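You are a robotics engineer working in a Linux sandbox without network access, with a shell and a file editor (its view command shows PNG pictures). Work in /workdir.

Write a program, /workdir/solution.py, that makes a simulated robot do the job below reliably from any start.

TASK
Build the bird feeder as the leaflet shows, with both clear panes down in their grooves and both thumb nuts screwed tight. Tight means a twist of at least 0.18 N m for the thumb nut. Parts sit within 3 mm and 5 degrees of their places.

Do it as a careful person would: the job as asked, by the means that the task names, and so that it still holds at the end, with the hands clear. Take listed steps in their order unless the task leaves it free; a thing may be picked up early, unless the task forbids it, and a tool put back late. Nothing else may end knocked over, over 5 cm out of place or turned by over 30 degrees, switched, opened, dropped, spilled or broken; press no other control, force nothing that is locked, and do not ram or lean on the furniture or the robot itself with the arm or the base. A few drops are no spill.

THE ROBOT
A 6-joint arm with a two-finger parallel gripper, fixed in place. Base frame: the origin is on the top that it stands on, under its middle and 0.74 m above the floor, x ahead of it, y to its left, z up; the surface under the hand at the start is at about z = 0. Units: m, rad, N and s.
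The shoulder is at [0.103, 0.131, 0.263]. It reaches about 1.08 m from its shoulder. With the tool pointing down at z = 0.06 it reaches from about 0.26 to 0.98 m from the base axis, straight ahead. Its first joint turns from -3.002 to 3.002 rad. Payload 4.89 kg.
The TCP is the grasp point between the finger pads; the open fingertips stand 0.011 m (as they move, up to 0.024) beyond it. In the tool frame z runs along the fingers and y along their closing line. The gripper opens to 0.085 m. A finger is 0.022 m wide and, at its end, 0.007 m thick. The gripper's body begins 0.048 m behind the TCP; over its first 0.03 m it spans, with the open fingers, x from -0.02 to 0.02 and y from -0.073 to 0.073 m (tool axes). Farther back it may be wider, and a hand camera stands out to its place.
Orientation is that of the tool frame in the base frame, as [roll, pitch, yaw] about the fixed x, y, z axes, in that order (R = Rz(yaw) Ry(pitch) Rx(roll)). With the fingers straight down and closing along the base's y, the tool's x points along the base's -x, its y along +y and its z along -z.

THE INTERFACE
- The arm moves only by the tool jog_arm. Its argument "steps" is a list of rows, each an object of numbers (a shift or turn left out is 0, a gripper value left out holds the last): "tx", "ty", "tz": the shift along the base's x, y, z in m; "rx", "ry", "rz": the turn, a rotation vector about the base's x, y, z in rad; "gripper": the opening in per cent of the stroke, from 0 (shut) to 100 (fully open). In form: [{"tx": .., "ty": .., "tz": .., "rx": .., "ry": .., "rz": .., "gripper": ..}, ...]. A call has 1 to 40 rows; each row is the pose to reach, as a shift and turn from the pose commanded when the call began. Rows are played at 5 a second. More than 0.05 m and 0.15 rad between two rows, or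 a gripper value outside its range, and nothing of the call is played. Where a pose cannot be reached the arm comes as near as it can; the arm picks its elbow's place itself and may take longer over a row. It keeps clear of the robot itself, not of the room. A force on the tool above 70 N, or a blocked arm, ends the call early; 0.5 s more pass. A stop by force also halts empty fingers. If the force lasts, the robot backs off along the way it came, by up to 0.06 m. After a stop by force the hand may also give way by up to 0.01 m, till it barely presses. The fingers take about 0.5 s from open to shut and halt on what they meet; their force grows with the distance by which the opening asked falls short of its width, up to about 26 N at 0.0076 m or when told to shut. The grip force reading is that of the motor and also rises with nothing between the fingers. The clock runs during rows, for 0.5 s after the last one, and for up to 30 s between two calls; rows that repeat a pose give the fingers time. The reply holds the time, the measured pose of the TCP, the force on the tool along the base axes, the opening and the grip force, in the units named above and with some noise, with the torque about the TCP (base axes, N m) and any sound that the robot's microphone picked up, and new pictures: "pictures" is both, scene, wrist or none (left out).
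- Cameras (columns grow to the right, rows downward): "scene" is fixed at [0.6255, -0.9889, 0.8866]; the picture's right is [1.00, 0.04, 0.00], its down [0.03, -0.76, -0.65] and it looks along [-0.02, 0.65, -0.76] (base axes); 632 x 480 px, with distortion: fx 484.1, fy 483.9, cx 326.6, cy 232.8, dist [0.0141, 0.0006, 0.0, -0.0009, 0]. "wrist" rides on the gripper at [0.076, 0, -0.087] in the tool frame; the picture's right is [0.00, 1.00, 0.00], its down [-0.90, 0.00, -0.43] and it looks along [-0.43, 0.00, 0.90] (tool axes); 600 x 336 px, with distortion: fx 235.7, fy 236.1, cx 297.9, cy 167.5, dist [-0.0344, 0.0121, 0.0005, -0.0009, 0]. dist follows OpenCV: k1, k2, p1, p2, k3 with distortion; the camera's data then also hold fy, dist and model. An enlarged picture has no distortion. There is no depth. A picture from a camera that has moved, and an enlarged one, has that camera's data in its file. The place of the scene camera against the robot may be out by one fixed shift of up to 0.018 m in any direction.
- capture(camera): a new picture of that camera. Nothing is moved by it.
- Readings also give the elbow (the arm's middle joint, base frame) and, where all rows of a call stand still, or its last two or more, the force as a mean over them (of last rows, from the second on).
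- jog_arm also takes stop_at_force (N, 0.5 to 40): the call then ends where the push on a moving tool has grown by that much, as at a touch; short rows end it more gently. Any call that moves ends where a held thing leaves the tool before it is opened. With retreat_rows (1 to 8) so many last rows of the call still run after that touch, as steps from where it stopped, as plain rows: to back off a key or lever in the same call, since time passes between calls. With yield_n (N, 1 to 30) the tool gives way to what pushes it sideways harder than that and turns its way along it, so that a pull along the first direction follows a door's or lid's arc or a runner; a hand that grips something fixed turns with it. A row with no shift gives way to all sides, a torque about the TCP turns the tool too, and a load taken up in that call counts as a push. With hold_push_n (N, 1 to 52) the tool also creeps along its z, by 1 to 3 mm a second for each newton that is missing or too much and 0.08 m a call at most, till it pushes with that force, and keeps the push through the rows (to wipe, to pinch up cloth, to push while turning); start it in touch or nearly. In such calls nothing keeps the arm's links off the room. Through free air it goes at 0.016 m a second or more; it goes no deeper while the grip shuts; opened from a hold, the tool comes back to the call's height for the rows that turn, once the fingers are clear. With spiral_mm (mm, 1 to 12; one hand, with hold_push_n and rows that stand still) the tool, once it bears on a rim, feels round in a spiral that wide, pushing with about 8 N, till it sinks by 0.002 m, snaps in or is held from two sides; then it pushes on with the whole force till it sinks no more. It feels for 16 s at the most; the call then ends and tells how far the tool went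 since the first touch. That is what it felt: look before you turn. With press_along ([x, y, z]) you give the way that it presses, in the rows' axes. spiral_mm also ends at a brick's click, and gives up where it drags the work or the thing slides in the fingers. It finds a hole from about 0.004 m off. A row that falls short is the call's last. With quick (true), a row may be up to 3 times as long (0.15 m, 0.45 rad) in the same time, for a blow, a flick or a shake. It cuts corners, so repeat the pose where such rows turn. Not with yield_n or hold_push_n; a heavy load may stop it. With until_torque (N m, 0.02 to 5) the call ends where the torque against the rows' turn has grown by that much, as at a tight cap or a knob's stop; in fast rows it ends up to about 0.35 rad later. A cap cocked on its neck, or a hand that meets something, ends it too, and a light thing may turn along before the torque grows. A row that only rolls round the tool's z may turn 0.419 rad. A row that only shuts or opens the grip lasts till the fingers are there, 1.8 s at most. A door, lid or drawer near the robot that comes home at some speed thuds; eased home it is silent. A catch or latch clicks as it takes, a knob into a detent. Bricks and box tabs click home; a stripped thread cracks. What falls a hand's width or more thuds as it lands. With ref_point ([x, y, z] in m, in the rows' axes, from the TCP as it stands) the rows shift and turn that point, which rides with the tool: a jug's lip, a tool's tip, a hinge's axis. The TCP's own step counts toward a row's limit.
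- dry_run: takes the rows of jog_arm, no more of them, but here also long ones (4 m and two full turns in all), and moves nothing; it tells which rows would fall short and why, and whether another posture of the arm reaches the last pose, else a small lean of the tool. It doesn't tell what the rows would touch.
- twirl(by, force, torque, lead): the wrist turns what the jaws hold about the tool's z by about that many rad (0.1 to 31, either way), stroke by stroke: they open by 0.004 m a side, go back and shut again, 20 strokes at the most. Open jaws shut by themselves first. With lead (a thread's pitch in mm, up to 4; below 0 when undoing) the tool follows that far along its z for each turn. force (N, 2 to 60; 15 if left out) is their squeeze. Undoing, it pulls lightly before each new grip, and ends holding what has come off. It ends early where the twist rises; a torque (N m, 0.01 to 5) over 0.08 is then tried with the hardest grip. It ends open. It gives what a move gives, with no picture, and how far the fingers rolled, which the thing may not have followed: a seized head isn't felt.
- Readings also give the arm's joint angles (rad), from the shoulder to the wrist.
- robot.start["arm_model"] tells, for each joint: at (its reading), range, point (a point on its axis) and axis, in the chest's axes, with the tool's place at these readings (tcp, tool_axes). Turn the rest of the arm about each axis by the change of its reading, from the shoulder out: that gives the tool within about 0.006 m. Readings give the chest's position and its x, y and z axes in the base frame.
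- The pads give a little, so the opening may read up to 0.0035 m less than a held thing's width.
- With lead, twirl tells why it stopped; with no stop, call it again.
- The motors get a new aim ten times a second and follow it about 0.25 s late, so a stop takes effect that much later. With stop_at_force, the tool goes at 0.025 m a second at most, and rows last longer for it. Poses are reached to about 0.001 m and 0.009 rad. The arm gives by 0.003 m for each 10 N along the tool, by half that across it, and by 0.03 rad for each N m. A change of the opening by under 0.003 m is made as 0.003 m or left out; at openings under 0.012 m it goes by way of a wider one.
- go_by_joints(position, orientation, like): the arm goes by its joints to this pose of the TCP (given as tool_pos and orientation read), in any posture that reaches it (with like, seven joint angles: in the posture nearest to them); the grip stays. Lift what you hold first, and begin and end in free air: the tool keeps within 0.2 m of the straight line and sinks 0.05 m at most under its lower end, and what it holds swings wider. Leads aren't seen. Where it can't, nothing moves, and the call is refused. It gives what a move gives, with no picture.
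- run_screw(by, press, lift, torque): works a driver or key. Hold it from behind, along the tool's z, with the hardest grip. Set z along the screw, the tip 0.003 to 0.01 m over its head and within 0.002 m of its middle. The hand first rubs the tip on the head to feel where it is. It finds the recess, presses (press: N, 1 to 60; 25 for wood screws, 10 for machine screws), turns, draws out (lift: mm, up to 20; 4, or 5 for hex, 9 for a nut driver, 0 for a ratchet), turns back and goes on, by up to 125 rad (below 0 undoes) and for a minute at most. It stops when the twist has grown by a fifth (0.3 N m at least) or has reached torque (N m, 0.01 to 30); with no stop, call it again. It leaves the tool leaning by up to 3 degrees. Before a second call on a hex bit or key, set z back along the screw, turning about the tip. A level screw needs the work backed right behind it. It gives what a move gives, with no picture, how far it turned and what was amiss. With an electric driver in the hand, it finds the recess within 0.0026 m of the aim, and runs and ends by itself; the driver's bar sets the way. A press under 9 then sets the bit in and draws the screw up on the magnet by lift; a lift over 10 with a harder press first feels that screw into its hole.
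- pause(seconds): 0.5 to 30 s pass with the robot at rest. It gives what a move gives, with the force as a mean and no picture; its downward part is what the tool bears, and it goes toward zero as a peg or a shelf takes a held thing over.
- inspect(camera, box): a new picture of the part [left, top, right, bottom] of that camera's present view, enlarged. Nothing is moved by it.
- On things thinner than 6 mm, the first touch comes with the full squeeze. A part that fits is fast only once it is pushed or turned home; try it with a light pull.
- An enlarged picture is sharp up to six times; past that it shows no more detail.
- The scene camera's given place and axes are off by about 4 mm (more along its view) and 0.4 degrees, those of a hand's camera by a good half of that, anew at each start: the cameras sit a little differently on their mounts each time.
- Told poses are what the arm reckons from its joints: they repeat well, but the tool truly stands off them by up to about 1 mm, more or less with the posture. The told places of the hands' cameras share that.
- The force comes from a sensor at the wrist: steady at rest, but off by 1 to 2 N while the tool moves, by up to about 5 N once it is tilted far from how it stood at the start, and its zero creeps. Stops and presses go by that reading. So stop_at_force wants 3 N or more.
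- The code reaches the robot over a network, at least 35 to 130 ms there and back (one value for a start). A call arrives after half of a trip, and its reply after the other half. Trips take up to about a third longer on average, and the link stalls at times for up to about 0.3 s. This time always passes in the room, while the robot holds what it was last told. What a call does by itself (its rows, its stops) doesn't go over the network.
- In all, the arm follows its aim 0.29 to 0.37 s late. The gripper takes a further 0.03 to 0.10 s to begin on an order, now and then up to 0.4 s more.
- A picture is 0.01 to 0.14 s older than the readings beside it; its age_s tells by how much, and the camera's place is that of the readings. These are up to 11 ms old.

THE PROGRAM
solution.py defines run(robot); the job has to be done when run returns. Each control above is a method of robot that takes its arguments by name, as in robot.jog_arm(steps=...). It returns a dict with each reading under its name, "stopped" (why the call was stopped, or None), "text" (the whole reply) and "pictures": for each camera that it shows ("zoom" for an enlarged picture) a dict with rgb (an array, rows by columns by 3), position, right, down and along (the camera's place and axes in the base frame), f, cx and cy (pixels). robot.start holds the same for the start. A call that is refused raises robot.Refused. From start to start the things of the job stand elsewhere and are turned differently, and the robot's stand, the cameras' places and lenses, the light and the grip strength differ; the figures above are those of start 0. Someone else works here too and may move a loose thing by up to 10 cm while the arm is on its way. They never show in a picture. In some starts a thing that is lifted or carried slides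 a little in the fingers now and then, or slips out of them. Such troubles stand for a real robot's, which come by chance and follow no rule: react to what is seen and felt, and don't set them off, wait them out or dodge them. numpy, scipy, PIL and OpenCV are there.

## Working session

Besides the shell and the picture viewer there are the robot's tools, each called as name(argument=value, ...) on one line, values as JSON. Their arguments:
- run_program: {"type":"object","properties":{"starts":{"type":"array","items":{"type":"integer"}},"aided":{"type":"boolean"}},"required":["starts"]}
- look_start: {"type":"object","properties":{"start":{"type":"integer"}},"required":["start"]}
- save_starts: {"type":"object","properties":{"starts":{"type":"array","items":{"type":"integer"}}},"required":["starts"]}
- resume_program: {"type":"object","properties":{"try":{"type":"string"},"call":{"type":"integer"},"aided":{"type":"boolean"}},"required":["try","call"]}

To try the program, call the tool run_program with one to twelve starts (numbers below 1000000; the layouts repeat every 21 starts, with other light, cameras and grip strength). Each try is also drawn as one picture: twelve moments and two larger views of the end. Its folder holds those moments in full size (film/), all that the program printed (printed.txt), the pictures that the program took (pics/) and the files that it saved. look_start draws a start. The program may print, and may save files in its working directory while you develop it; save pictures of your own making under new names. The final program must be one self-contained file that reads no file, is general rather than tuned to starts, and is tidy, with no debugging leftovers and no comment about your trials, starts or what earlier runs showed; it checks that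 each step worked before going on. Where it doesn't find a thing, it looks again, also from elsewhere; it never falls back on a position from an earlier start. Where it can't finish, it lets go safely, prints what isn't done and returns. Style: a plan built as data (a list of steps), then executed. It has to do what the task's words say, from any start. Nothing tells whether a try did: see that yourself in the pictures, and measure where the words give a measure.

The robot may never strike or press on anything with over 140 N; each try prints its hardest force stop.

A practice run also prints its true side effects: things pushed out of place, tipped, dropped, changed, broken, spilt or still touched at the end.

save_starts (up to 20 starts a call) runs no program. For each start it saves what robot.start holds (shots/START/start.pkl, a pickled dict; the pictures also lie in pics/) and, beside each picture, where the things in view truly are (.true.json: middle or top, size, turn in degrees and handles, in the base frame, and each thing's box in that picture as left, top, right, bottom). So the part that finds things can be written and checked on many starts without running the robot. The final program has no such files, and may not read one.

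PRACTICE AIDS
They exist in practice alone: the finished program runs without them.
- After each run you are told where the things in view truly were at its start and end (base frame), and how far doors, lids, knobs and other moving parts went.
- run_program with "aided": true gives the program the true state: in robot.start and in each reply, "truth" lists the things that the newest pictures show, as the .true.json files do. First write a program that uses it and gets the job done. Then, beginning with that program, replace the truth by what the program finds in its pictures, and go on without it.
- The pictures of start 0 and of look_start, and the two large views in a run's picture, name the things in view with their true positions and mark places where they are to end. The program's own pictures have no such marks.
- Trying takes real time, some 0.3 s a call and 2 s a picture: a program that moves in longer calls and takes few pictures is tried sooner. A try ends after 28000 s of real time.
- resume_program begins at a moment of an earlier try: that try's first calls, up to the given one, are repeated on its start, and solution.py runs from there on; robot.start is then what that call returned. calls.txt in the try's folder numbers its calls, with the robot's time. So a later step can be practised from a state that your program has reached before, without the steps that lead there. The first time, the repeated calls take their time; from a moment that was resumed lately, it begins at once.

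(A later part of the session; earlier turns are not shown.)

```bash
cd /workdir; cat src/00_head.py src/10_shapes.py src/20_kit.py src/30_views.py
```

```text
"""Builds the bird feeder of the leaflet with a six-joint arm, a parallel gripper and two cameras."""
import copy
import math
from dataclasses import dataclass
from functools import cache, cached_property
from itertools import chain, islice, product

import cv2
import numpy as np
from scipy import ndimage
from scipy.spatial.transform import Rotation

MM = 0.001
DEG = math.pi / 180
UP = np.array([0.0, 0.0, 1.0])


class Trouble(Exception):
    """A step did not work out; the message says what was seen or felt."""


# ---------------------------------------------------------------- geometry

def unit(v):
    v = np.asarray(v, float)
    return v / np.maximum(np.linalg.norm(v, axis=-1, keepdims=True), 1e-12)


def rot(vector):
    return cv2.Rodrigues(np.asarray(vector, float))[0]


def rotvec(matrix):
    return Rotation.from_matrix(matrix).as_rotvec()


def pose(position=(0, 0, 0), turn=None):
    T = np.eye(4)
    T[:3, 3] = position
    if turn is not None:
        T[:3, :3] = turn
    return T


def flat(x=0.0, y=0.0, z=0.0, yaw=0.0):
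    return pose((x, y, z), rot(UP * yaw))


def inverse(T):
    return pose(-T[:3, :3].T @ T[:3, 3], T[:3, :3].T)


def apply(T, points):
    return np.asarray(points, float) @ T[:3, :3].T + T[:3, 3]


def shifted(T, by):
    return pose(T[:3, 3] + by, T[:3, :3])


def at_height(T, height):
    return shifted(T, UP * (height - T[2, 3]))


def twisted(T, twist):
    """T after a shift and a turn in its own axes."""
    return T @ pose(twist[:3], rot(twist[3:]))


def yaw_of(T):
    return math.atan2(T[1, 0], T[0, 0])


def tilt_of(T):
    return math.acos(np.clip(T[2, 2], -1, 1))


def levelled(T):
    return flat(T[0, 3], T[1, 3], 0, yaw_of(T))


def wrap(angle, period=2 * math.pi):
    return (angle + period / 2) % period - period / 2


def heading(angle):
    return np.array([math.cos(angle), math.sin(angle), 0.0])


def apart(A, B):
    """Distance and angle between two poses."""
    cosine = (np.sum(A[:3, :3] * B[:3, :3]) - 1) / 2
    return math.dist(A[:3, 3], B[:3, 3]), math.acos(min(max(cosine, -1), 1))


def between(A, B, share):
    turn = rot(rotvec(B[:3, :3] @ A[:3, :3].T) * share)
    return pose(A[:3, 3] + (B[:3, 3] - A[:3, 3]) * share, turn @ A[:3, :3])


def straight(A, B, step=0.045, turn=0.135):
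    """Poses from A (left out) to B, at most so far apart."""
    distance, angle = apart(A, B)
    count = max(1, math.ceil(max(distance / step, angle / turn)))
    return [between(A, B, (i + 1) / count) for i in range(count)]


def hand(position, facing, lean=0.0):
    """Tool pose with the fingers down, the camera looking toward `facing`, the fingertips leaning that way."""
    ahead = heading(facing)
    side = np.cross(UP, ahead)
    return pose(position, rot(-side * lean) @ np.column_stack([-ahead, side, -UP]))


def thinned(rows, most):
    return np.asarray(rows)[np.linspace(0, len(rows) - 1, min(most, len(rows))).astype(int)]


def square(radius, step):
    """Level offsets on a grid."""
    ticks = np.arange(-math.ceil(radius / step), math.ceil(radius / step) + 1) * step
    return np.stack([*np.meshgrid(ticks, ticks, indexing="ij"), np.zeros((len(ticks),) * 2)], -1)


def leeway(x, y, z, roll, pitch, yaw):
    """How far a pose may plausibly be off, given in mm and degrees."""
    return np.array([x * MM, y * MM, z * MM, roll * DEG, pitch * DEG, yaw * DEG])


# ---------------------------------------------------------------- shapes

ALONG_X = np.array([[0.0, 0, 1], [1, 0, 0], [0, 1, 0]])
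ALONG_Y = np.array([[1.0, 0, 0], [0, 0, -1], [0, 1, 0]])
FACES = 18
NO_SOLIDS = np.zeros((0, FACES, 4))


class Shape:
    """Convex solids and the edges that show on them. Sizes are given in mm and kept in m."""

    def __init__(self, colour=None, spacing=3.0):
        self.colour, self.spacing = colour, spacing
        self.solids = NO_SOLIDS                     # outward normal and offset of each face
        self.edges = np.zeros((0, 7))               # point, direction, signed radius of a round flank
        self.skin = np.zeros((0, 3))                # points all over the surface
        self.paint = {}                             # colour: points that show it

    def line(self, a, b, radius=0.0):
        a, b = np.array(a, float), np.array(b, float)
        count = max(1, int(np.linalg.norm(b - a) / self.spacing + 0.37))
        points = a + (b - a) * ((np.arange(count) + 0.5) / count)[:, None]
        rest = np.tile([*unit(b - a), radius * MM], (count, 1))
        self.edges = np.vstack([self.edges, np.hstack([points * MM, rest])])
        return self

    def path(self, *points):
            self.line(a, b)
        return self

    def ring(self, centre, radius, axes=np.eye(3), count=None):
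        count = count or max(16, int(2 * math.pi * radius / self.spacing))
        angles = (np.arange(count) + 0.5) * 2 * math.pi / count
        out = np.column_stack([np.cos(angles), np.sin(angles), np.zeros(count)])
        rows = [(out @ axes.T * radius + centre) * MM, np.cross(UP, out) @ axes.T, np.zeros((count, 1))]
        self.edges = np.vstack([self.edges, np.hstack(rows)])
        return self

    def prism(self, outline, low, high, axes=np.eye(3), edges=True, painted=True):
        """A convex, anticlockwise outline drawn out along the third of the axes."""
        outline = np.array(outline, float)
        foot, top = (np.column_stack([outline, np.full(len(outline), h)]) @ axes.T for h in (low, high))
        normals = unit(np.cross(np.roll(foot, -1, 0) - foot, axes[:, 2]))
        faces = [[*n, n @ p * MM] for n, p in zip(normals, foot)]
        faces += [[*-axes[:, 2], -low * MM]] + [[*axes[:, 2], high * MM]] * (FACES - 1 - len(outline))
        self.solids = np.concatenate([self.solids, [faces]])
        middle = (foot.mean(0) + top.mean(0)) / 2
        skin = []
        for i in range(len(outline)):
            if edges:
                self.line(foot[i - 1], foot[i]).line(top[i - 1], top[i]).line(foot[i], top[i])
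            across = np.linspace(foot[i - 1], foot[i], int(np.linalg.norm(foot[i] - foot[i - 1]) / 9) + 1, False)
            for rise in np.linspace(0, high - low, int((high - low) / 9) + 2):
                skin.append(across + rise * axes[:, 2])
            skin += [(across + foot.mean(0)) / 2 + rise * axes[:, 2] for rise in (0, high - low)]
        skin = np.vstack(skin)
        self.skin = np.vstack([self.skin, skin * MM])
        if painted:
            some = skin[np.random.default_rng(0).permutation(len(skin))[:40]]
            self.painted(self.colour, (middle + 0.75 * (some - middle)) * MM)
        return self

    def box(self, x, y, z, **how):
        (x0, x1), (y0, y1) = sorted(x), sorted(y)
        return self.prism([(x0, y0), (x1, y0), (x1, y1), (x0, y1)], *z, **how)

    def cylinder(self, centre, radius, low, high, axes=np.eye(3), rims=(0, 1), flanks=True, painted=True):
        angles = np.arange(FACES - 2) * 2 * math.pi / (FACES - 2)
        outline = np.column_stack([np.cos(angles), np.sin(angles)]) * radius + centre
        self.prism(outline, low, high, axes, edges=False, painted=painted)
        ends = [axes @ (*centre, h) for h in (low, high)]
        for rim in rims:
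            self.ring(ends[rim], radius, axes)
        return self.line(*ends, radius).line(*ends, -radius) if flanks else self

    def turned(self, radius, height, chamfer, **how):
        """An upright cylinder with both rims chamfered."""
        self.cylinder((0, 0), radius, chamfer, height - chamfer, **how)
        self.skin = np.vstack([self.skin, [(0, 0, 0), (0, 0, height * MM)]])
        return self

    def add(self, other, T):
        edges = np.hstack([apply(T, other.edges[:, :3]), other.edges[:, 3:6] @ T[:3, :3].T, other.edges[:, 6:]])
        self.edges = np.vstack([self.edges, edges])
        self.solids = np.concatenate([self.solids, other.solids_at(T)])
        self.skin = np.vstack([self.skin, apply(T, other.skin)])
        for colour, points in other.paint.items():
            self.painted(colour, apply(T, points))
        return self

    def painted(self, colour, points):
        self.paint[colour] = np.vstack([self.paint.get(colour, points[:0]), points])

    @cached_property
    def bounds(self):
        return self.skin.min(0), self.skin.max(0)

    @cached_property
    def middle(self):
        return sum(self.bounds) / 2

    @cached_property
    def radius(self):
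        return np.linalg.norm(self.skin - self.middle, axis=1).max()

    def footprint(self, T):
        return cv2.convexHull(apply(T, self.skin)[:, :2].astype(np.float32) * 1000)

    def solids_at(self, T):
        normals = self.solids[..., :3] @ T[:3, :3].T
        return np.concatenate([normals, (self.solids[..., 3] + normals @ T[:3, 3])[..., None]], -1)


def outline(edges, T, eye):
    """Edge points and their directions at one pose or at many, with round flanks as seen from the eye."""
    turn, radius = np.swapaxes(T[..., :3, :3], -1, -2), edges[:, 6:]
    points, along = edges[:, :3] @ turn + T[..., None, :3, 3], edges[:, 3:6] @ turn
    if not radius.any():
        return points, along
    toward = eye - points
    toward -= along * np.sum(toward * along, -1, keepdims=True)
    near = np.minimum(abs(radius) / np.maximum(np.linalg.norm(toward, axis=-1, keepdims=True), 1e-9), 1)
    toward = unit(toward)
    return points + abs(radius) * near * toward + radius * np.sqrt(1 - near ** 2) * np.cross(along, toward), along


def crossed(eye, points, solids, grow):
    """For each solid and point, whether the way from the eye to the point runs through the grown solid."""
    room = (solids[..., 3] + grow - solids[..., :3] @ eye).astype(np.float32)[..., None]
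    speed = (solids[..., :3] @ (points - eye).T).astype(np.float32)
    when = room / np.where(abs(speed) < 1e-9, np.float32(1e-9), speed)
    enter = np.where(speed <= -1e-9, when, 0).max(1)
    leave = np.where(speed > -1e-9, when, 1).min(1)
    return np.maximum(enter, 0) < np.minimum(leave, 1)


def hidden(eye, points, solids, grow=-0.3 * MM):
    """Which of the points the solids hide from the eye."""
    if not len(solids) or not len(points):
        return np.zeros(len(points), bool)
    if len(points) > 1500:
        return np.concatenate([hidden(eye, some, solids, grow) for some in np.array_split(points, 2)])
    middle = points.mean(0, keepdims=True)
    near = crossed(eye, middle, solids, np.linalg.norm(points - middle, axis=1).max() + max(grow, 0))[:, 0]
    return crossed(eye, points, solids[near], grow).any(0)


def distances(points, solids):
    """How far each point is outside the nearest solid (never more than the true distance)."""
    if not len(solids) or not len(points):
        return np.ones(len(points))
    return (solids[..., :3] @ points.T - solids[..., 3:]).max(1).min(0)


class Relief:
    """The height of what stands on the table, on a grid, with everything made `margin` wider."""
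    CELL, HALF = 4 * MM, 330

    def __init__(self, things, margin=0.0):
        self.heights = np.zeros((2 * self.HALF + 1,) * 2, np.float32)
        for thing in things:
            cells = self.cells(thing.skin)
            window = tuple(slice(max(k.min() - 1, 0), min(k.max() + 2, len(self.heights))) for k in cells)
            places = (np.moveaxis(np.mgrid[window], 0, -1) - self.HALF) * self.CELL
            for faces in thing.kind.shape.solids_at(thing.T):
                slope, rise = faces[:, :2], np.where(abs(faces[:, 2]) < 1e-6, 1e-6, faces[:, 2])
                levels = (faces[:, 3] + np.linalg.norm(slope, axis=1) * self.CELL / 2 - places @ slope.T) / rise
                top, bottom = levels[..., rise > 0].min(-1), levels[..., rise < 0].max(-1)
                self.heights[window] = np.maximum(self.heights[window], np.where(top > bottom, top, 0))
        disc = cv2.getStructuringElement(cv2.MORPH_ELLIPSE, (2 * round(margin / self.CELL) + 1,) * 2)
        self.heights = cv2.dilate(self.heights, disc)

    def cells(self, points):
        cells = np.clip(np.rint(points[..., :2] / self.CELL).astype(int) + self.HALF, 0, 2 * self.HALF)
        return cells[..., 0], cells[..., 1]

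    def under(self, points):
        return self.heights[self.cells(points)]

    def sunk(self, points):
        """How far a set of points has to rise to be above everything."""
        return np.max(self.under(points) - points[..., 2], -1)


# ---------------------------------------------------------------- the kit

def floor_shape():
    s = Shape("brown", 4).box((-160, 160), (-100, 100), (0, 18), edges=False)
    for k in (1, -1):
        s.line((-148, 100 * k, 18), (148, 100 * k, 18)).line((160 * k, -88, 18), (160 * k, 88, 18))
        s.cylinder((70 * k, 0), 3.9, 18, 168, rims=(1,), painted=False)
        s.cylinder((25 * k, 0), 3, 18, 24, rims=(1,), flanks=False, painted=False)
        s.box((54.7 * k, 60.5 * k), (-45, 45), (18, 24), painted=False)
        s.box((79.5 * k, 85.4 * k), (-45, 45), (18, 24), painted=False)
        s.ring((128 * k, 45 * k, 18), 6.1).ring((128 * k, -45 * k, 18), 21.1)
        for j in (1, -1):
            for x, y, top in (((60.3, 82), (72.8, 78.3), 41.7), ((60.3, 82), (91.5, 97.6), 41.7),
                              ((76, 82), (78.3, 91.5), 41.7), ((60.3, 76), (78.3, 91.5), 30)):
                s.box(np.multiply(x, k), np.multiply(y, j), (18, top), painted=False)
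    return s


def leaflet_shape():
    """The leaning sheet with its printed grid, and the room behind it."""
    s = Shape(spacing=10)
    rise = np.array([0, math.sin(30 * DEG), math.cos(30 * DEG)])
    s.prism([(0.5, 0), (190, 0), (154, 266)], -213, 213, ALONG_X, edges=False, painted=False)
    lines = [((-213, v), (213, v)) for v in (0, 7, 96, 186, 274, 307)]
    lines += [((u, 0), (u, 307)) for u in (-213, 213)] + [((u, 7), (u, 274)) for u in (-205, -123, 41, 205)]
    lines += [((u, 96), (u, 274)) for u in (-41, 123)]
    for ends in lines:
        s.line(*[(u, 0, 0) + rise * v for u, v in ends])
    return s


def gable_shape():
    """The grooves are in the face toward +y."""
    s = Shape("wood").prism([(-50, 0), (50, 0), (50, 85), (14, 110), (-14, 110), (-50, 85)], -9, 9, ALONG_Y)
    for k in (1, -1):
        near, far = (33.8 * k, 96.3), (38.2 * k, 93.2)
        s.path((near[0], 9, 20), *[(x, y, z) for (x, z), y in ((near, 9), (near, 4), (far, 4), (far, 9))],
               (far[0], 9, 20))
    return s.ring((0, 0, 110), 4.4)


def roof_shape():
    s = Shape("green").box((-95, 95), (-14, 14), (38.3, 58))
    s.prism([(14, 38.3), (68, 0), (70.2, 7.2), (14, 45.5)], -95, 95, ALONG_X, edges=False)
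    s.prism([(-68, 0), (-14, 38.3), (-14, 45.5), (-70.2, 7.2)], -95, 95, ALONG_X, edges=False)
    for k in (1, -1):
        s.path((95, 14 * k, 45.5), (95, 70.2 * k, 7.2), (-95, 70.2 * k, 7.2), (-95, 14 * k, 45.5), (95, 14 * k, 45.5))
        s.ring((70 * k, 0, 58), 4.4)
    return s


def perch_rack_shape():
    s = Shape("wood").box((-55, 55), (-40, 40), (0, 4))
    for x in ((-55, -45), (45, 55)):
< truncated lines 369-444 >
...rch", "dish", "peg", "roll", "washer", "nut"), round_shapes()))

WEDGE = Kind("seed wedge", Shape("wood").prism([(-20, 0), (20, 0), (20, 12), (0, 26), (-20, 12)], -45, 45, ALONG_X), 2,
             (Pinch((22, 0, 7.5), 40, 4), Pinch((0, 0, 7.5), 40, 4), Pinch((20, 0, 13), 26, 6, UP)),
             (UPRIGHT, LYING, ON_ITS_SIDE, (145, 0)))
PERCH = Kind("perch", ROUND["perch"], 0, along_z(12, 8, 75, 45, 20), (LYING,), True)
DISH = Kind("water dish", ROUND["dish"], 0, along_z(50, 8, 26, 21) + along_z(41, 4, 7), (UPRIGHT, LYING, UPSIDE_DOWN))
PEG = Kind("suet peg", ROUND["peg"], 0, along_z(12, 10, 68, 45), (UPRIGHT, LYING), True, 1)
ROLL = Kind("suet roll", ROUND["roll"], 0, along_z(46, 11, 30), (UPRIGHT, LYING), True)
GABLE = Kind("gable", gable_shape(), 1,
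             (Pinch((0, 0, 98), 18, 10), *(Pinch((k * x, 0, z), 18, 10) for x, z in ((38, 76), (38, 40), (38, 14))
                                           for k in (1, -1)), Pinch((0, 0, 12), 18, 10)),
             (UPRIGHT, LYING, (0, -90), ON_ITS_SIDE, (-90, 0)))
PANE = Kind("pane", Shape("glass").box((-65, 65), (-1.5, 1.5), (0, 76)), 2,
            (Pinch((0, 0, 66), 3, 10), Pinch((45, 0, 62), 3, 10), Pinch((53, 0, 38), 3, 10),
             Pinch((0, 0, 38), 76, 1.2, UP), Pinch((30, 0, 38), 76, 1.2, UP)), (UPRIGHT, LYING, ON_ITS_SIDE), True, 2)
ROOF = Kind("roof", roof_shape(), 2, (Pinch((0, 0, 52), 28, 5), Pinch((35, 0, 52), 28, 5)))
WASHER = Kind("washer", ROUND["washer"], 0, along_z(22, 5, 6.5), (UPRIGHT, LYING), True)
NUT = Kind("thumb nut", ROUND["nut"], 0, along_z(27, 5, 11, 8), (UPRIGHT, LYING, UPSIDE_DOWN))

FLOOR = Kind("feeder floor", floor_shape())
LEAFLET = Kind("leaflet", leaflet_shape(), 1)
PEG_BLOCK = Kind("peg block", peg_block_shape(), holds=tuple((PEG, flat(x * MM, 0, 5 * MM)) for x in (24, -24)))
PERCH_RACK = Kind("perch rack", perch_rack_shape(),
                  holds=tuple((PERCH, flat(0, y * MM, 14 * MM) @ PERCH.rests[0]) for y in (22, -22)))
STAND = Kind("gable stand", stand_shape(), 1, holds=tuple(
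    (kind, flat(0, y * MM, 6 * MM)) for kind, y in ((GABLE, -72), (GABLE, -15), (PANE, 35), (PANE, 75))))


# ---------------------------------------------------------------- pictures

# Hue and its spread in degrees, then the least and the most depth of colour.
COLOURS = {"brown": (47, 8, 0.28, 0.9), "wood": (62, 11, 0.13, 0.65), "red": (14, 14, 0.65, 9),
           "blue": (-138, 22, 0.25, 9), "green": (132, 25, 0.2, 9), "brass": (75, 14, 0.7, 9),
           "glass": (-175, 35, 0.07, 0.25)}
TONES = np.array([[0.3, 1, 0], [0.5, -1, 1], [0.2, 0, -1]], np.float32)     # brightness and two colour differences


def ramp(values, none, full):
    return np.clip((values - none) / (full - none), 0, 1)


def told_place(picture):
    left, _, right = np.linalg.svd(np.column_stack([picture[name] for name in ("right", "down", "along")]))
    return pose(picture["position"], left @ right)


class Mount:
    """How a camera sits on what carries it: as told, and the correction that has been found for that."""

    def __init__(self, told):
        self.told, self.twist = told, np.zeros(6)


class View:
    """A picture with its camera. `screens` are the solids of the robot that block its sight."""

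    def __init__(self, picture, mount, carrier, screens):
        self.told, self.mount, self.screens = carrier @ mount.told, mount, screens
        self.focal = np.array([picture["f"], picture.get("fy", picture["f"])], float)
        self.middle = np.array([picture["cx"], picture["cy"]], float) - 0.5
        self.dist = np.array(picture.get("dist", np.zeros(5)), float)
        self.rgb = np.ascontiguousarray(picture["rgb"])
        self.size = np.array(self.rgb.shape[1::-1])
        self.maps, self.news = {}, 1.0

    @property
    def camera(self):
        return twisted(self.told, self.mount.twist)

    @property
    def eye(self):
        return self.camera[:3, 3]

    def project(self, points):
        """Pixels of the points, and whether they lie in the picture."""
        local = apply(inverse(self.camera), points)
        depth = np.maximum(local[..., 2], 0.005)
        x, y = local[..., 0] / depth, local[..., 1] / depth
        if self.dist.any():
            k1, k2, p1, p2, k3 = self.dist
            r = np.minimum(x * x + y * y, 4)
            gain = 1 + r * (k1 + r * (k2 + r * k3))
            x, y = x * gain + 2 * p1 * x * y + p2 * (r + 2 * x * x), y * gain + 2 * p2 * x * y + p1 * (r + 2 * y * y)
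        pixels = np.stack([x, y], -1) * self.focal + self.middle
        return pixels, (local[..., 2] > 0.02) & np.all((pixels > 1) & (pixels < self.size - 2), -1)

    def on_level(self, pixels, height):
        """Where the rays through the pixels meet a level plane."""
        plain = (np.reshape(pixels, (-1, 1, 2)) - self.middle) / self.focal
        plain = cv2.undistortPoints(plain, np.eye(3), self.dist).reshape(-1, 2)
        rays = np.column_stack([plain, np.ones(len(plain))]) @ self.camera[:3, :3].T
        return self.eye + rays * (height - self.eye[2]) / np.minimum(rays[:, 2:], -1e-3)

    def sees(self, points, solids=()):
        seen = self.project(points)[1]
        seen[seen] = ~hidden(self.eye, points[seen], self.screens, grow=1.5 * MM)
        seen[seen] = ~hidden(self.eye, points[seen], solids)
        return seen

    def blurred(self, blur):
        if blur not in self.maps:
            self.maps[blur] = cv2.GaussianBlur(self.rgb.astype(np.float32), (0, 0), blur) + 14
        return self.maps[blur]

    def tones(self):
        """The picture as log brightness and two log colour ratios, which shade and exposure hardly change."""
        return np.log(self.blurred(0.8)) @ TONES

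    def share(self, colour):
        """How much each pixel is of that colour, judged against the grey of the table."""
        if "hue" not in self.maps:
            tones = self.tones()
            some = tones[::3, ::3].reshape(-1, 3)
            some = some[some[:, 0] > min(math.log(60), np.median(some[:, 0]))]
            grey = np.array([np.median(some[:, 0]), 0, 0])
            for within in (0.3, 0.15, 0.08):
                near = some[np.linalg.norm(some[:, 1:] - grey[1:], axis=1) < within]
                grey = np.median(near, 0) if len(near) > 200 else grey
            light, red, yellow = np.moveaxis(tones - grey.astype(np.float32), -1, 0)
            self.maps.update(light=light, hue=np.arctan2(yellow, red) / DEG, depth=np.hypot(red, yellow))
        if colour not in self.maps:
            if colour == "black":
                share = ramp(self.maps["light"], -0.4, -0.75) * ramp(self.maps["depth"], 0.3, 0.15)
            else:
                hue, spread, least, most = COLOURS[colour]
                share = ramp(abs(wrap(self.maps["hue"] - hue, 360)), spread * 1.7, spread)
                share *= ramp(self.maps["depth"], least / 2, least) * ramp(self.maps["depth"], most * 1.4, most)
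            self.maps[colour] = share.astype(np.float32)
        return self.maps[colour]

    def beside(self, things, colour):
        """This view with the edges of known things left out, and that colour counting for little on them."""
        view, share, news = copy.copy(self), self.share(colour).copy(), np.ones(self.size[::-1], np.float32)
        solids = np.concatenate([thing.solids for thing in things])
        for thing in things:
            points, along = outline(thing.kind.shape.edges, thing.T, self.eye)
            seen = self.sees(points, solids)
            if seen.any():
                ends = points[seen, None] + along[seen, None] * np.array([[-2 * MM], [2 * MM]])
                cv2.polylines(news, np.rint(self.project(ends)[0]).astype(np.int32), False, 0.0, 4)
                if thing.kind.shape.colour == colour:
                    hull = cv2.convexHull(np.rint(self.project(thing.skin)[0]).astype(np.int32))
                    share = np.minimum(share, cv2.fillConvexPoly(np.ones_like(share), hull, 0.5))
        view.maps, view.news = {"hue": None, colour: share}, news
        return view

    def edginess(self, spread):
        """For eight directions, how clear an edge runs that way within `spread` pixels."""
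        if ("edges", spread) not in self.maps:
            tones = self.tones()
            across, down = (cv2.Sobel(tones, cv2.CV_32F, *way, scale=1 / 8) for way in ((1, 0), (0, 1)))
            xx, xy, yy = (np.sum(a * b, -1) for a, b in ((across, across), (across, down), (down, down)))
            strength, twice = self.news * (xx + yy) / (xx + yy + 0.04 ** 2), np.arctan2(2 * xy, xx - yy)
            disc = cv2.getStructuringElement(cv2.MORPH_ELLIPSE, (2 * spread + 1,) * 2)
            maps = [strength * np.maximum(-np.cos(twice - k * math.pi / 4), 0) ** 2 for k in range(8)]
            maps = np.array([cv2.GaussianBlur(cv2.dilate(m, disc), (0, 0), 0.5 + spread / 2) for m in maps])
            self.maps["edges", spread] = (maps - 0.5 * np.roll(maps, 4, 0)).astype(np.float16)
        return self.maps["edges", spread]

    def cells(self, points):
        """Row and column of each point, held within the picture."""
        pixels = np.clip(np.rint(self.project(points)[0]), 0, self.size - 1).astype(int)
        return pixels[..., 1], pixels[..., 0]

    def directions(self, points, along):
        """Which of the eight directions each edge takes in the picture."""
        tangent = self.project(points + along * 1e-4)[0] - self.project(points)[0]
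        return np.rint(np.arctan2(tangent[..., 1], tangent[..., 0]) * 8 / math.pi).astype(int) % 8

    def pixels_for(self, length, place):
        """About how many pixels a length takes at that place, as a power of two."""
        return int(2 ** np.clip(round(math.log2(length * self.focal[0] / math.dist(place, self.eye))), 0, 4))

    def edge_offsets(self, points, along, reach):
        """Looks for an edge across each point, up to `reach` m to either side.

        Returns its offset (m), how clear it is, how squarely it is seen, the direction in space that the offset
        measures, and the pixels to a metre.
        """
        pixels = self.project(points)[0]
        slope = np.stack([(self.project(points + step * 1e-5)[0] - pixels) / 1e-5 for step in np.eye(3)], -1)
        tangent = np.einsum("nij,nj->ni", slope, along)
        length = np.linalg.norm(tangent, axis=1)
        tangent = unit(tangent)
        normal = tangent[:, ::-1] * [1, -1]
        measure = np.einsum("ni,nij->nj", normal, slope)
        scale = np.linalg.norm(measure, axis=1)
        span = np.maximum(reach * scale, 2.0)[:, None]
        stride = 0.5 if np.median(span) < 8 else 1.0
        count = int(min(np.percentile(span, 80), 60) / stride) + 3
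        steps = np.arange(-count, count + 1) * stride
        picture, profile = self.blurred(0.8 if stride < 1 else 1.3), 0
        for aside in (-2, 0, 2):
            at = ((pixels + tangent * aside)[:, None] + normal[:, None] * steps[:, None]).astype(np.float32)
            profile = profile + cv2.remap(picture, at, None, cv2.INTER_LINEAR, borderMode=cv2.BORDER_REPLICATE)
        rises = (profile[:, 2:] - profile[:, :-2]) / (2 * stride)
        change = np.linalg.norm(rises / profile.mean(1, keepdims=True) @ TONES, axis=-1)
        contrast = np.linalg.norm(rises[:, 1:-1] / profile[:, 2:-2] @ TONES, axis=-1)
        before, here, after = change[:, :-2], change[:, 1:-1], change[:, 2:]
        steps, strength = steps[2:-2], contrast ** 2 / (contrast ** 2 + 0.03 ** 2)
        worth = strength * np.exp(-(steps / span) ** 2) * ((here >= before) & (here > after) & (abs(steps) <= span))
        best = np.arange(len(points)), worth.argmax(1)
        bend = np.minimum(before[best] + after[best] - 2 * here[best], -1e-6)
        offset = steps[best[1]] + stride * np.clip((before[best] - after[best]) / (2 * bend), -0.5, 0.5)
        clear = ramp(strength[best], 0.1, 0.7) * (worth[best] > 0.03)
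        return offset / scale, clear, np.minimum(length / scale * 1.5, 1), measure / scale[:, None], scale


@dataclass
class Fit:
    T: np.ndarray
    match: float            # share of the edges in sight that were found where the pose puts them
    count: int              # edge points in sight
    colour: float = 0.0     # how much more of the thing's colour lies on it than around it

    @property
    def score(self):
        return self.match + self.colour


def fit(shape, T, views, freedom, reach=4 * MM, others=NO_SOLIDS, frame=None, mount=None, play=np.zeros(6)):
    """Moves a shape from the pose T onto the edges in the views.

    `freedom` is its leeway in the axes of `frame` (its own if left out); `others` are solids that may hide it.
    With `mount`, that camera's seat is fitted too, with the leeway `play`. Shading makes round flanks look a little
    wider or narrower than they are, so each view gets a free swell for them.
    """
    frame = T if frame is None else frame
    local, seat = inverse(frame) @ T, mount.twist if mount else None
    spread = np.maximum(np.concatenate([freedom, play, np.full(len(views), 0.5 * MM)]), 1e-8)
    state, sight = np.zeros(len(spread)), [None] * len(views)
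    for turn, reach in enumerate([reach] * 2 + [max(reach * 0.7 ** k, 0.8 * MM) for k in range(1, 9)]):
        rows = []
        for i, view in enumerate(views):
            if turn % 4 == 0:
                solids = np.concatenate([shape.solids_at(T), others])
                sight[i] = thinned(shape.edges[view.sees(outline(shape.edges, T, view.eye)[0], solids)], 2500)
            if len(sight[i]):
                points, along = outline(sight[i], T, view.eye)
                offset, clear, facing, measure, scale = view.edge_offsets(points, along, reach)
                moves = [sign * part @ F[:3, :3] for sign, F in ((1, T @ inverse(local)), (-1, view.camera))
                         for part in (measure, np.cross(points - F[:3, 3], measure))]
                outward = unit(points - apply(T, sight[i][:, :3])) * (sight[i][:, 6:] != 0)
                moves.append(np.outer(np.sum(outward * measure, 1), np.arange(len(views)) == i))
                rows.append(np.column_stack([offset, clear, facing, 0.08 * MM + 0.4 / scale, *moves]))
        if not rows:
            return Fit(T, 0.0, 0)
        rows = np.vstack(rows)
        (offset, clear, facing, noise), moves = rows[:, :4].T, rows[:, 4:] * spread
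        change = np.zeros(len(spread))
        for _ in range(4):
            miss = (offset - moves @ change) / (noise + reach / 4)
            trust = clear * facing / (1 + miss ** 2) ** 2 / (3 * noise) ** 2
            change = np.linalg.solve(moves.T * trust @ moves + np.eye(len(spread)),
                                     moves.T @ (trust * offset) - state / spread)
        state[:12] += (change * spread)[:12]
        T = twisted(frame, state[:6]) @ local
        if mount:
            mount.twist = seat + state[6:12]
    found = clear * ramp(abs(offset - moves @ change) / noise, 3, 1.5)
    return Fit(T, float(np.average(found, weights=facing + 1e-9)), len(rows))
```

```bash
cd /workdir; sed -n 45,128p src/20_kit.py; cat src/35_search.py src/40_body.py src/45_arm.py
```

```text
    s = Shape("green").box((-95, 95), (-14, 14), (38.3, 58))
    s.prism([(14, 38.3), (68, 0), (70.2, 7.2), (14, 45.5)], -95, 95, ALONG_X, edges=False)
    s.prism([(-68, 0), (-14, 38.3), (-14, 45.5), (-70.2, 7.2)], -95, 95, ALONG_X, edges=False)
    for k in (1, -1):
        s.path((95, 14 * k, 45.5), (95, 70.2 * k, 7.2), (-95, 70.2 * k, 7.2), (-95, 14 * k, 45.5), (95, 14 * k, 45.5))
        s.ring((70 * k, 0, 58), 4.4)
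    return s


def perch_rack_shape():
    s = Shape("wood").box((-55, 55), (-40, 40), (0, 4))
    for x in ((-55, -45), (45, 55)):
        for y in ((-40, -28.3), (-15.7, 15.7), (28.3, 40)):
            s.box(x, y, (4, 21.3))
    return s


def peg_block_shape():
    return Shape("wood").box((-45, 45), (-20, 20), (0, 25)).ring((24, 0, 25), 7.3).ring((-24, 0, 25), 7.3)


def stand_shape():
    s = Shape("wood").box((-45, 45), (-95, 95), (0, 6))
    for slot, half in ((-72, 9.8), (-15, 9.8), (35, 2.3), (75, 2.3)):
        for k in (1, -1):
            s.box((-45, 45), (slot + k * half, slot + k * (half + 6.8)), (6, 26), painted=False)
    return s


def round_shapes():
    perch, peg = Shape("wood").turned(6, 150, 1.2, rims=()), Shape("red", 2).turned(6, 80, 1.2)
    dish = Shape("blue").cylinder((0, 0), 24.8, 17, 33.7).cylinder((0, 0), 20.6, 0, 17, rims=(0,))
    roll, washer = Shape("wood", 1.5).turned(23.1, 45, 2), Shape("black", 1.5).turned(11, 9, 0.15)
    nut = Shape("brass", 1.5).cylinder((0, 0), 13.5, 5.8, 15.2, rims=(0,)).cylinder((0, 0), 8, 0, 6, painted=False)
    rings = ((perch, 4.8, (0, 150)), (peg, 4.9, (0, 80)), (dish, 21.6, (33.7,)), (roll, 7.6, (1.9, 43.1)),
             (washer, 4.45, (0.6, 8.4)), (nut, 12.65, (16,)), (nut, 4.8, (0, 16)))
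    for shape, radius, heights in rings:
        for height in heights:
            shape.ring((0, 0, height), radius)
    return perch, dish, peg, roll, washer, nut


@dataclass
class Pinch:
    """Where the fingers may close on a part, in mm."""
    point: tuple
    width: float
    depth: float                # how far the fingertips may go beyond the point
    axis: tuple = (0, 1, 0)


@dataclass(eq=False)
class Kind:
    """A sort of thing. Its origin is under its middle when its z is up."""
    name: str
    shape: Shape
    turns: int = 2              # it looks the same at this many turns about z; 0 if it is round
    pinches: tuple = ()         # the best first
    lies: tuple = ((0, 0),)     # roll and pitch at which it can rest, the usual one first
    flips: bool = False         # it looks the same upside down
    propped: int = 0            # so many of its lies need its holder
    holds: tuple = ()           # (kind, pose) of what a holder comes with

    @cached_property
    def rests(self):
        """For each of its lies, its pose on the table with its middle over the origin."""
        turns = Rotation.from_euler("xy", self.lies, degrees=True).as_matrix()
        return [pose([*-(R @ self.shape.middle)[:2], -np.min(self.shape.skin @ R[2])], R) for R in turns]

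    @cached_property
    def likes(self):
        """The turns after which it looks the same."""
        turns = [flat(yaw=yaw) for yaw in np.linspace(0, 2 * math.pi, self.turns or 24, endpoint=False)]
        over = pose(2 * self.shape.middle, rot((math.pi, 0, 0)))
        return np.array(turns + [T @ over for T in turns] * self.flips)

    def nearest(self, T, like):
        """Of the poses in which it looks as at T, the one turned nearest to `like`."""
        T = min(T @ self.likes, key=lambda U: apart(U, like)[1])
        return T if self.turns else T @ flat(yaw=yaw_of(inverse(T) @ like))


def along_z(width, depth, *heights):
    return tuple(Pinch((0, 0, height), width, depth) for height in heights)


# ---------------------------------------------------------------- finding things

ON_TABLE = leeway(10, 10, 0, 0, 0, 5)
ANYHOW = leeway(5, 5, 5, 8, 8, 8)


def sure(found):
    """Whether a fit shows the thing: by edges and colour together, or by many edges alone."""
    return found.count > 70 and (found.match > 0.42 and found.score > 1.1
                                 or found.match > 0.5 + 4 / math.sqrt(found.count))


def surround(skin):
    """Points on the table just outside a thing."""
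    ways = np.array([heading(a) for a in np.arange(24) * 15 * DEG])
    corners = skin[np.argmax(skin @ ways.T, 0)] * [1, 1, 0] + ways * 7 * MM
    return np.vstack([corners + (np.roll(corners, 1, 0) - corners) * k for k in (0, 0.33, 0.67)])


def likeness(shape, T, views, others, offsets=np.zeros((1, 3)), slack=2 * MM):
    """How well the shape's edges and its colours agree with the views, at T moved by each of the offsets."""
    solids = np.concatenate([shape.solids_at(T), others])
    around = surround(apply(T, shape.skin))
    total, weights = np.zeros((2, len(offsets))), 0.0
    for view in views:
        points, along = outline(thinned(shape.edges, 160), T, view.eye)
        seen = view.sees(points, solids)
        if seen.sum() < 12:
            continue
        points, along = points[seen], along[seen]
        edges = view.edginess(view.pixels_for(slack, points.mean(0)))
        edges = edges[(view.directions(points, along), *view.cells(points + offsets[:, None]))].mean(1, dtype=float)
        colours = []
        for colour, paint in shape.paint.items():
            inside, outside = apply(T, thinned(paint, 40)), around[view.sees(around, solids)]
            inside = inside[view.sees(inside, others)]
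            if len(inside) > 4 and (colour != "glass" or len(shape.paint) == 1):
                shares = [view.share(colour)[view.cells(p + offsets[:, None])].sum(1) / max(len(p), 1)
                          for p in (inside, outside)]
                colours.append(shares[0] - shares[1])
        weight = seen.mean() * min(view.focal[0] / math.dist(points.mean(0), view.eye), 1000)
        total += weight * np.array([edges, np.mean(colours, 0) if colours else edges])
        weights += weight
    return total / max(weights, 1e-9)


def spots(shape, views, others, centre, radius, most):
    """Places near the centre where the views show the shape's colour."""
    size = np.ptp(shape.skin[:, :2], axis=0).min()
    step = float(np.clip(size / 5, 5 * MM, 15 * MM))
    grid = square(radius + size, step) + [*centre[:2], shape.paint[shape.colour][:, 2].mean()]
    points = grid.reshape(-1, 3)
    shown, looks = np.zeros(len(points)), np.zeros(len(points))
    for view in views:
        seen = view.project(points)[1]
        share = view.share(shape.colour)[view.cells(points)] * seen
        tinted = share > 0.2
        behind = view.eye + (points[tinted] - view.eye) * view.eye[2] / (view.eye[2] - points[0, 2])
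        seen[tinted] = view.sees(behind, others)
        weight = seen / np.linalg.norm(points - view.eye, axis=1) ** 2
        shown, looks = shown + share * weight, looks + weight
    shown = (shown / np.maximum(looks, 1e-9)).reshape(grid.shape[:2])
    shown = ndimage.gaussian_filter(shown, size / 4 / step) - 0.7 * ndimage.gaussian_filter(shown, size / step)
    within = np.linalg.norm(grid[..., :2] - centre[:2], axis=-1) < radius + size / 2
    peaks = np.argwhere((shown == ndimage.maximum_filter(shown, 5)) & (shown > 0.05) & within)
    return [grid[i, j] * [1, 1, 0] for i, j in sorted(peaks, key=lambda p: -shown[tuple(p)])[:most]]


def match_near(shape, yaws, views, others, place, radius):
    """The best fit of the shape, upright on the table and turned by one of the yaws, around a place."""
    around = place + square(radius + shape.radius / 2, radius + shape.radius / 2).reshape(-1, 3) + UP * 0.01
    views = sorted((view for view in views if view.sees(around, others).any()),
                   key=lambda view: math.dist(view.eye, place) + (not view.sees(around[4:5], others)[0]))[:4]
    step, pitch = max(2.5 * MM, radius / 7), yaws[1] - yaws[0] if len(yaws) > 1 else 0.0
    while True:
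        offsets, trials = square(radius, step).reshape(-1, 3), []
        for yaw in yaws:
            score = likeness(shape, flat(*place, yaw), views, others, offsets, step * 0.7).sum(0)
            trials.append((score.max(), place + offsets[score.argmax()], yaw))
        _, place, yaw = max(trials, key=lambda trial: trial[0])
        if step < 4.5 * MM:
            break
        radius, step, yaws = 3.5 * step, step / 3, np.unique(yaw + pitch * np.linspace(-1, 1, 5))
    found = fit(shape, flat(*place, yaw), views, ON_TABLE, max(1.5 * step, 4 * MM), others)
    found.colour = likeness(shape, found.T, views, others)[1, 0]
    return found


def search(shape, turns, views, others, centre, radius, most=6):
    """Fits of the shape upright on the table within the radius of the centre, the best first."""
    size = np.linalg.norm(shape.skin[:, :2], axis=1).max()
    yaws = np.arange(0, 2 * math.pi / turns, max(7 * MM / size, 5 * DEG)) if turns else [0.0]
    fits = [match_near(shape, yaws, views, others, place, max(0.55 * size, 12 * MM))
            for place in spots(shape, views, others, centre, radius, most)]
    return sorted(fits, key=lambda found: -found.score)


class Tumble:
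    """Searches for a part that may lie any way on the table or on other things."""

    def __init__(self, kind, views, things):
        self.kind, self.shape = kind, kind.shape
        # It lies on top of all things, or else under the eaves or close beside something.
        self.top, self.ground = Relief(things), Relief([thing for thing in things if thing.skin[:, 2].min() < 0.06])
        self.ground.heights = ndimage.minimum_filter(self.ground.heights, 3)
        self.views = [view.beside(things, kind.shape.colour) for view in views]
        self.random = np.random.default_rng(len(views))

    def dropped(self, places, turns):
        """Poses with the part's middle over the places, set down on the nearer of the two levels."""
        poses = np.tile(np.eye(4), (len(places), 1, 1))
        poses[:, :3, :3], poses[:, :3, 3] = turns, places - turns @ self.shape.middle
        skin = thinned(self.shape.skin, 90) @ turns.swapaxes(1, 2) + poses[:, None, :3, 3]
        high, low = self.top.sunk(skin), self.ground.sunk(skin)
        poses[:, 2, 3] += np.where(abs(high) < abs(low), high, low)
        return poses

    def scores(self, poses, slack):
        edges, paint = thinned(self.shape.edges, 48), thinned(self.shape.paint[self.shape.colour], 16)
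        inside = paint @ poses[:, :3, :3].swapaxes(1, 2) + poses[:, None, :3, 3]
        total, looks = np.zeros(len(poses)), np.zeros(len(poses))
        for view in self.views:
            points, along = outline(edges, poses, view.eye)
            seen = view.project(inside)[1].mean(1)
            maps = view.edginess(view.pixels_for(slack, np.median(poses[:, :3, 3], 0)))
            score = maps[(view.directions(points, along), *view.cells(points))].mean(1, dtype=float)
            total += seen ** 4 * (score + 0.4 * view.share(self.shape.colour)[view.cells(inside)].mean(1))
            looks += seen ** 4
        return total / np.maximum(looks, 2)

    def scatter(self, centre, radius, count):
        """Random poses, most of them where the views show the part's colour."""
        places = (square(radius, max(radius / 90, 4 * MM)) + centre * [1, 1, 0]).reshape(-1, 3)
        places = np.vstack([places + np.outer(level.under(places) + 8 * MM, UP) for level in (self.top, self.ground)])
        seen = np.array([view.project(places)[1] for view in self.views])
        shown = np.array([view.share(self.shape.colour)[view.cells(places)] for view in self.views])
        chance = ((seen * shown).sum(0) / np.maximum(seen.sum(0), 2)) ** 3
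        chance += 0.02 * np.exp(-np.sum((places - centre)[:, :2] ** 2, 1) / 0.1 ** 2)
        places = self.random.choice(places, count, p=chance / chance.sum())
        places += self.random.normal(0, self.shape.radius / 3, (count, 3))
        rests = self.random.choice(np.array(self.kind.rests)[:, :3, :3], count)
        tilts = self.random.normal(0, 1, (count, 3)) * self.random.choice([0, 0, 0.15, 0.6], (count, 1))
        yaws = np.outer(self.random.uniform(0, 2 * math.pi, count), UP)
        return self.dropped(places, (Rotation.from_rotvec(tilts) * Rotation.from_rotvec(yaws)).as_matrix() @ rests)

    def climb(self, poses, slack, tries):
        """Each pose moved to the best of some random ones around it, the best first."""
        poses = np.repeat(poses, tries, 0)
        moved = (np.arange(len(poses)) % tries > 0)[:, None]
        shifts, turns = self.random.normal(0, slack, (2, len(poses), 3)) * moved
        turns[:, :2] *= self.random.random((len(poses), 1)) < 0.5
        turns = Rotation.from_rotvec(turns * 1.3 / self.shape.radius).as_matrix() @ poses[:, :3, :3]
        poses = self.dropped(poses[:, :3, :3] @ self.shape.middle + poses[:, :3, 3] + shifts, turns)
        scores = np.concatenate([self.scores(part, slack) for part in np.array_split(poses, len(poses) // 3000 + 1)])
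        best = scores.reshape(-1, tries).argmax(1) + np.arange(0, len(poses), tries)
        return poses[best[np.argsort(-scores[best])]]

    def candidates(self, centre, radius, most=8):
        """The likeliest poses that differ from one another."""
        slack = min(self.shape.radius / 4, 9 * MM)
        poses = self.climb(self.scatter(centre, radius, 24000), slack, 1)
        for count, share in ((600, 1), (400, 1), (300, 0.7), (200, 0.5), (120, 0.35), (80, 0.25), (60, 0.2)):
            poses = self.climb(poses[:count], max(slack * share, 1.2 * MM), 12)
        chosen = []
        for T in poses:
            gaps = (apart(self.kind.nearest(T, U), U) for U in chosen)
            if len(chosen) < most and all(distance > 5 * MM or angle > 8 * DEG for distance, angle in gaps):
                chosen.append(T)
        return chosen


# ---------------------------------------------------------------- the robot's body

STROKE = 85 * MM
PIVOT = np.array([0.06, 0.0, 0.263])            # where the first two joint axes cross
UPPER_ARM, FOREARM, SIDESTEP, WRIST, HAND = 0.425, 0.392, 0.134, 0.1, 0.242
PEDESTAL = Kind("robot's stand", Shape().cylinder((0, 0), 128, 0, 20).box((-135, 152), (-222, 137), (68, 102))
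                .cylinder((60, 0), 80, 102, 330))


def tip_of(gap):
    """How far the fingertips stand beyond the TCP at an opening."""
    return math.sqrt((57 * MM) ** 2 - (gap / 2 - 5.9 * MM) ** 2) - 32.4 * MM


def fingertips(gap):
    """Points on the ends of the fingers, a little back from the faces of the pads."""
    return np.array([(x * MM, k * (gap / 2 + y * MM), tip_of(gap)) for x in (-11, 0, 11) for y in (2, 7.5)
                     for k in (1, -1)])


@cache
def hand_shape(gap_mm):
    """The gripper with its camera in the tool frame. The first five solids are those that the camera sees."""
    half, tip = gap_mm / 2, tip_of(gap_mm * MM) / MM
    s = Shape()
    for k in (1, -1):
        finger = [(half, tip - 38), (half + 12.5, tip - 38), (half + 12.5, tip - 19), (half + 7.5, tip), (half, tip)]
        links = [(12, -85), (66 + half / 6, -85), (66 + half / 6, -60), (half + 34, tip - 46), (half + 14, tip - 34),
                 (half + 2, tip - 38)]
        for corners, width in ((finger, 11), (links, 19.5)):
            s.prism([(k * y, z) for y, z in corners][::k], -width, width, ALONG_X)
    s.prism([(-38, -84), (38, -84), (38, -68), (19, -48), (-19, -48), (-38, -68)], -20, 20, ALONG_X)
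    s.box((-54, -30), (-18, 18), (-120, -84)).cylinder((0, 0), 38, -200, -84)
    s.prism([(73, -116), (96, -105), (85, -83), (62, -94)], -14, 14, ALONG_Y)
    return s.prism([(37, -127), (68, -112), (68, -103), (37, -117)], -6, 6, ALONG_Y)


@cache
def link_shape(length_mm, radius_mm):
    return Shape().cylinder((0, 0), radius_mm, -radius_mm, length_mm + radius_mm)


class Posture:
    """How the arm stands with the tool at T. It is false where the arm can't stand so."""

    def __init__(self, T):
        self.T, self.wrist = T, T[:3, 3] - HAND * T[:3, 2]
        radius = max(math.hypot(*(self.wrist - PIVOT)[:2]), SIDESTEP)
        self.swing = math.atan2(*(self.wrist - PIVOT)[1::-1]) - math.asin(SIDESTEP / radius)
        self.ahead, self.side = heading(self.swing), heading(self.swing + math.pi / 2)
        self.link = unit((T[:3, 2] @ self.ahead) * UP - T[2, 2] * self.ahead)
        self.knuckle = self.wrist - WRIST * self.link - SIDESTEP * self.side
        out = self.knuckle - PIVOT
        self.bend = math.acos(min(max((out @ out - UPPER_ARM ** 2 - FOREARM ** 2) / (2 * UPPER_ARM * FOREARM), -1), 1))
        self.rise = math.atan2(out[2], out @ self.ahead)
        self.rise += math.atan2(FOREARM * math.sin(self.bend), UPPER_ARM + FOREARM * math.cos(self.bend))
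        self.roll = math.atan2(T[:3, 1] @ self.link, -T[:3, 0] @ self.link)
        steepest = np.interp(self.swing / DEG, (20, 35, 70, 95), (150, 105, 105, 96)) * DEG
        self.spare = min(radius - min(max(0.645 - self.wrist[2], 0.21), 0.295), 0.4 * (steepest - self.rise),
                         math.hypot(*(T[:3, 3] - PIVOT)[:2]) - 0.125)

    def __bool__(self):
        return bool(self.spare > 0 and 0.15 < self.bend < 2.8 and abs(self.roll) < 3.02 and abs(self.swing) < 2.9)

    def strain(self):
        """Grows toward the ends of the arm's range."""
        return (12 * max(0.5 - self.bend, 0) + 0.2 * abs(self.roll) + 4 * max(abs(self.roll) - 2.7, 0)
                + 60 * max(0.02 - self.spare, 0))

    def links(self):
        """Ends and radius of each link."""
        elbow = PIVOT + UPPER_ARM * (self.ahead * math.cos(self.rise) + UP * math.sin(self.rise))
        aside, down = SIDESTEP * self.side, self.T[:3, 2]
        return ((PIVOT + aside, elbow + aside, 0.062), (elbow + aside, elbow, 0.065), (elbow, self.knuckle, 0.05),
                (self.knuckle, self.knuckle + aside, 0.05),
                (self.knuckle + aside - 0.02 * self.link, self.wrist, 0.048),
                (self.wrist - 0.02 * down, self.wrist + 0.06 * down, 0.048))

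    def balls(self):
        """Centres and radii that cover the links."""
        balls = np.vstack([np.linspace([*a, size], [*b, size], int(math.dist(a, b) / 0.04) + 2)
                           for a, b, size in self.links()])
        return balls[:, :3], balls[:, 3]

    def solids(self):
        found = []
        for a, b, size in self.links():
            across = unit(np.cross(b - a, (0.6, 0.3, 0.1)))
            T = pose(a, np.column_stack([across, np.cross(unit(b - a), across), unit(b - a)]))
            found.append(link_shape(round(math.dist(a, b) / MM), size / MM + 8).solids_at(T))
        return np.concatenate(found)


# ---------------------------------------------------------------- moving and looking

class Arm:
    """Drives the robot and keeps its latest readings."""

    def __init__(self, robot):
        self.robot = robot
        pictures = self.note(robot.start)["pictures"]
        self.mounts = {"wrist": Mount(inverse(self.T) @ told_place(pictures["wrist"])),
                       "scene": Mount(told_place(pictures["scene"]))}
        self.overview = self.view("scene", pictures["scene"])

    def call(self, control, **arguments):
        try:
            return getattr(self.robot, control)(**arguments)
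        except self.robot.Refused as refusal:
            raise Trouble(f"{control} was refused: {refusal}") from refusal

    def note(self, reply, aim=None):
        """Takes in a reply. Rows count from the commanded pose, which is tracked through the readings."""
        self.T = pose(reply["tool_pos"], Rotation.from_euler("xyz", reply["orientation"]).as_matrix())
        self.gap, self.stopped = reply["finger_gap"], reply["stopped"]
        self.force, self.torque = np.array(reply["contact_force"]), np.array(reply["wrist_torque"])
        distance, angle = (0, 0) if aim is None else apart(aim, self.T)
        short, load = distance > 6 * MM or angle > 3 * DEG, np.linalg.norm(self.force)
        if aim is None or self.stopped or short and (load < 7 or "out of reach" in reply["text"]):
            self.aim, self.moves = self.T, 1
        elif apart(aim, self.aim)[0] > 3 * MM and load < 4:
            self.moves += 1
            self.aim = between(aim, self.T, max(1 / self.moves, 0.12))
        else:
            self.aim = aim
        self.stopped = self.stopped or short and "it fell short of its aim"
        return reply

    def rows(self, poses, opening=None):
        names = ("tx", "ty", "tz", "rx", "ry", "rz")
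        grip = {} if opening is None else {"gripper": float(np.clip(100 * opening / STROKE, 0, 100))}
        rows, last = [], np.zeros(3)
        for T in poses:
            turn = rotvec(T[:3, :3] @ self.aim[:3, :3].T)
            last = min((turn, turn - 2 * math.pi * unit(turn)), key=lambda way: math.dist(way, last))
            rows.append({**dict(zip(names, map(float, (*T[:3, 3] - self.aim[:3, 3], *last)))), **grip})
        return rows

    def reaches(self, poses):
        """Whether the robot itself finds the poses in reach."""
        return not self.call("dry_run", steps=self.rows(thinned(poses, 40))).get("would fall short")

    def move(self, *poses, opening=None, step=0.045, **options):
        """Goes through the poses in straight pieces. Returns whether it got there unstopped."""
        path = [T for A, B in zip((self.aim,) + poses, poses) for T in straight(A, B, step)]
        path.append(path[-1])
        while path:
            count = next((i for i, T in enumerate(path) if i == 38 or apart(self.aim, T)[1] > 2.8), len(path))
            part, path = path[:count], path[count:]
            self.note(self.call("jog_arm", steps=self.rows(part, opening), **options), part[-1])
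            if self.stopped:
                return False
            path = path and straight(self.aim, path[0]) + path[1:]
        return True

    def grip(self, opening):
        self.note(self.call("jog_arm", steps=self.rows([self.aim] * 2, opening)), self.aim)

    def press(self, push, poses, **options):
        """Keeps up a downward push while going through the poses."""
        self.note(self.call("jog_arm", steps=self.rows(poses), hold_push_n=push, press_along=[0.0, 0.0, -1.0], **options))

    def view(self, camera, picture):
        screens = hand_shape(round(self.gap / MM)).solids_at(self.T)
        if camera == "wrist":
            return View(picture, self.mounts[camera], self.T, screens[:5])
        return View(picture, self.mounts[camera], np.eye(4), np.concatenate([screens, Posture(self.T).solids()]))

    def look(self, camera="wrist"):
        return self.view(camera, self.call("capture", camera=camera)["pictures"][camera])

    def look_closer(self, points, wide=None):
        """An enlarged view of these points: in the present wide wrist view, or else by the scene camera."""
        camera, wide = ("wrist", wide) if wide else ("scene", self.overview)
        pixels = np.clip(wide.project(points)[0], 0, wide.size)
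        half = wide.size / 2 * np.clip((np.ptp(pixels, axis=0) / wide.size).max() * 1.15, 1 / 6, 0.9)
        middle = np.clip((pixels.min(0) + pixels.max(0)) / 2, half, wide.size - half)
        box = [int(v) for v in (*(middle - half), *(middle + half))]
        return self.view(camera, self.call("inspect", camera=camera, box=box)["pictures"]["zoom"])

    def look_twice(self, points):
        """A wide wrist view and an enlarged one of the points."""
        wide = self.look()
        return [wide, self.look_closer(points, wide)]
```

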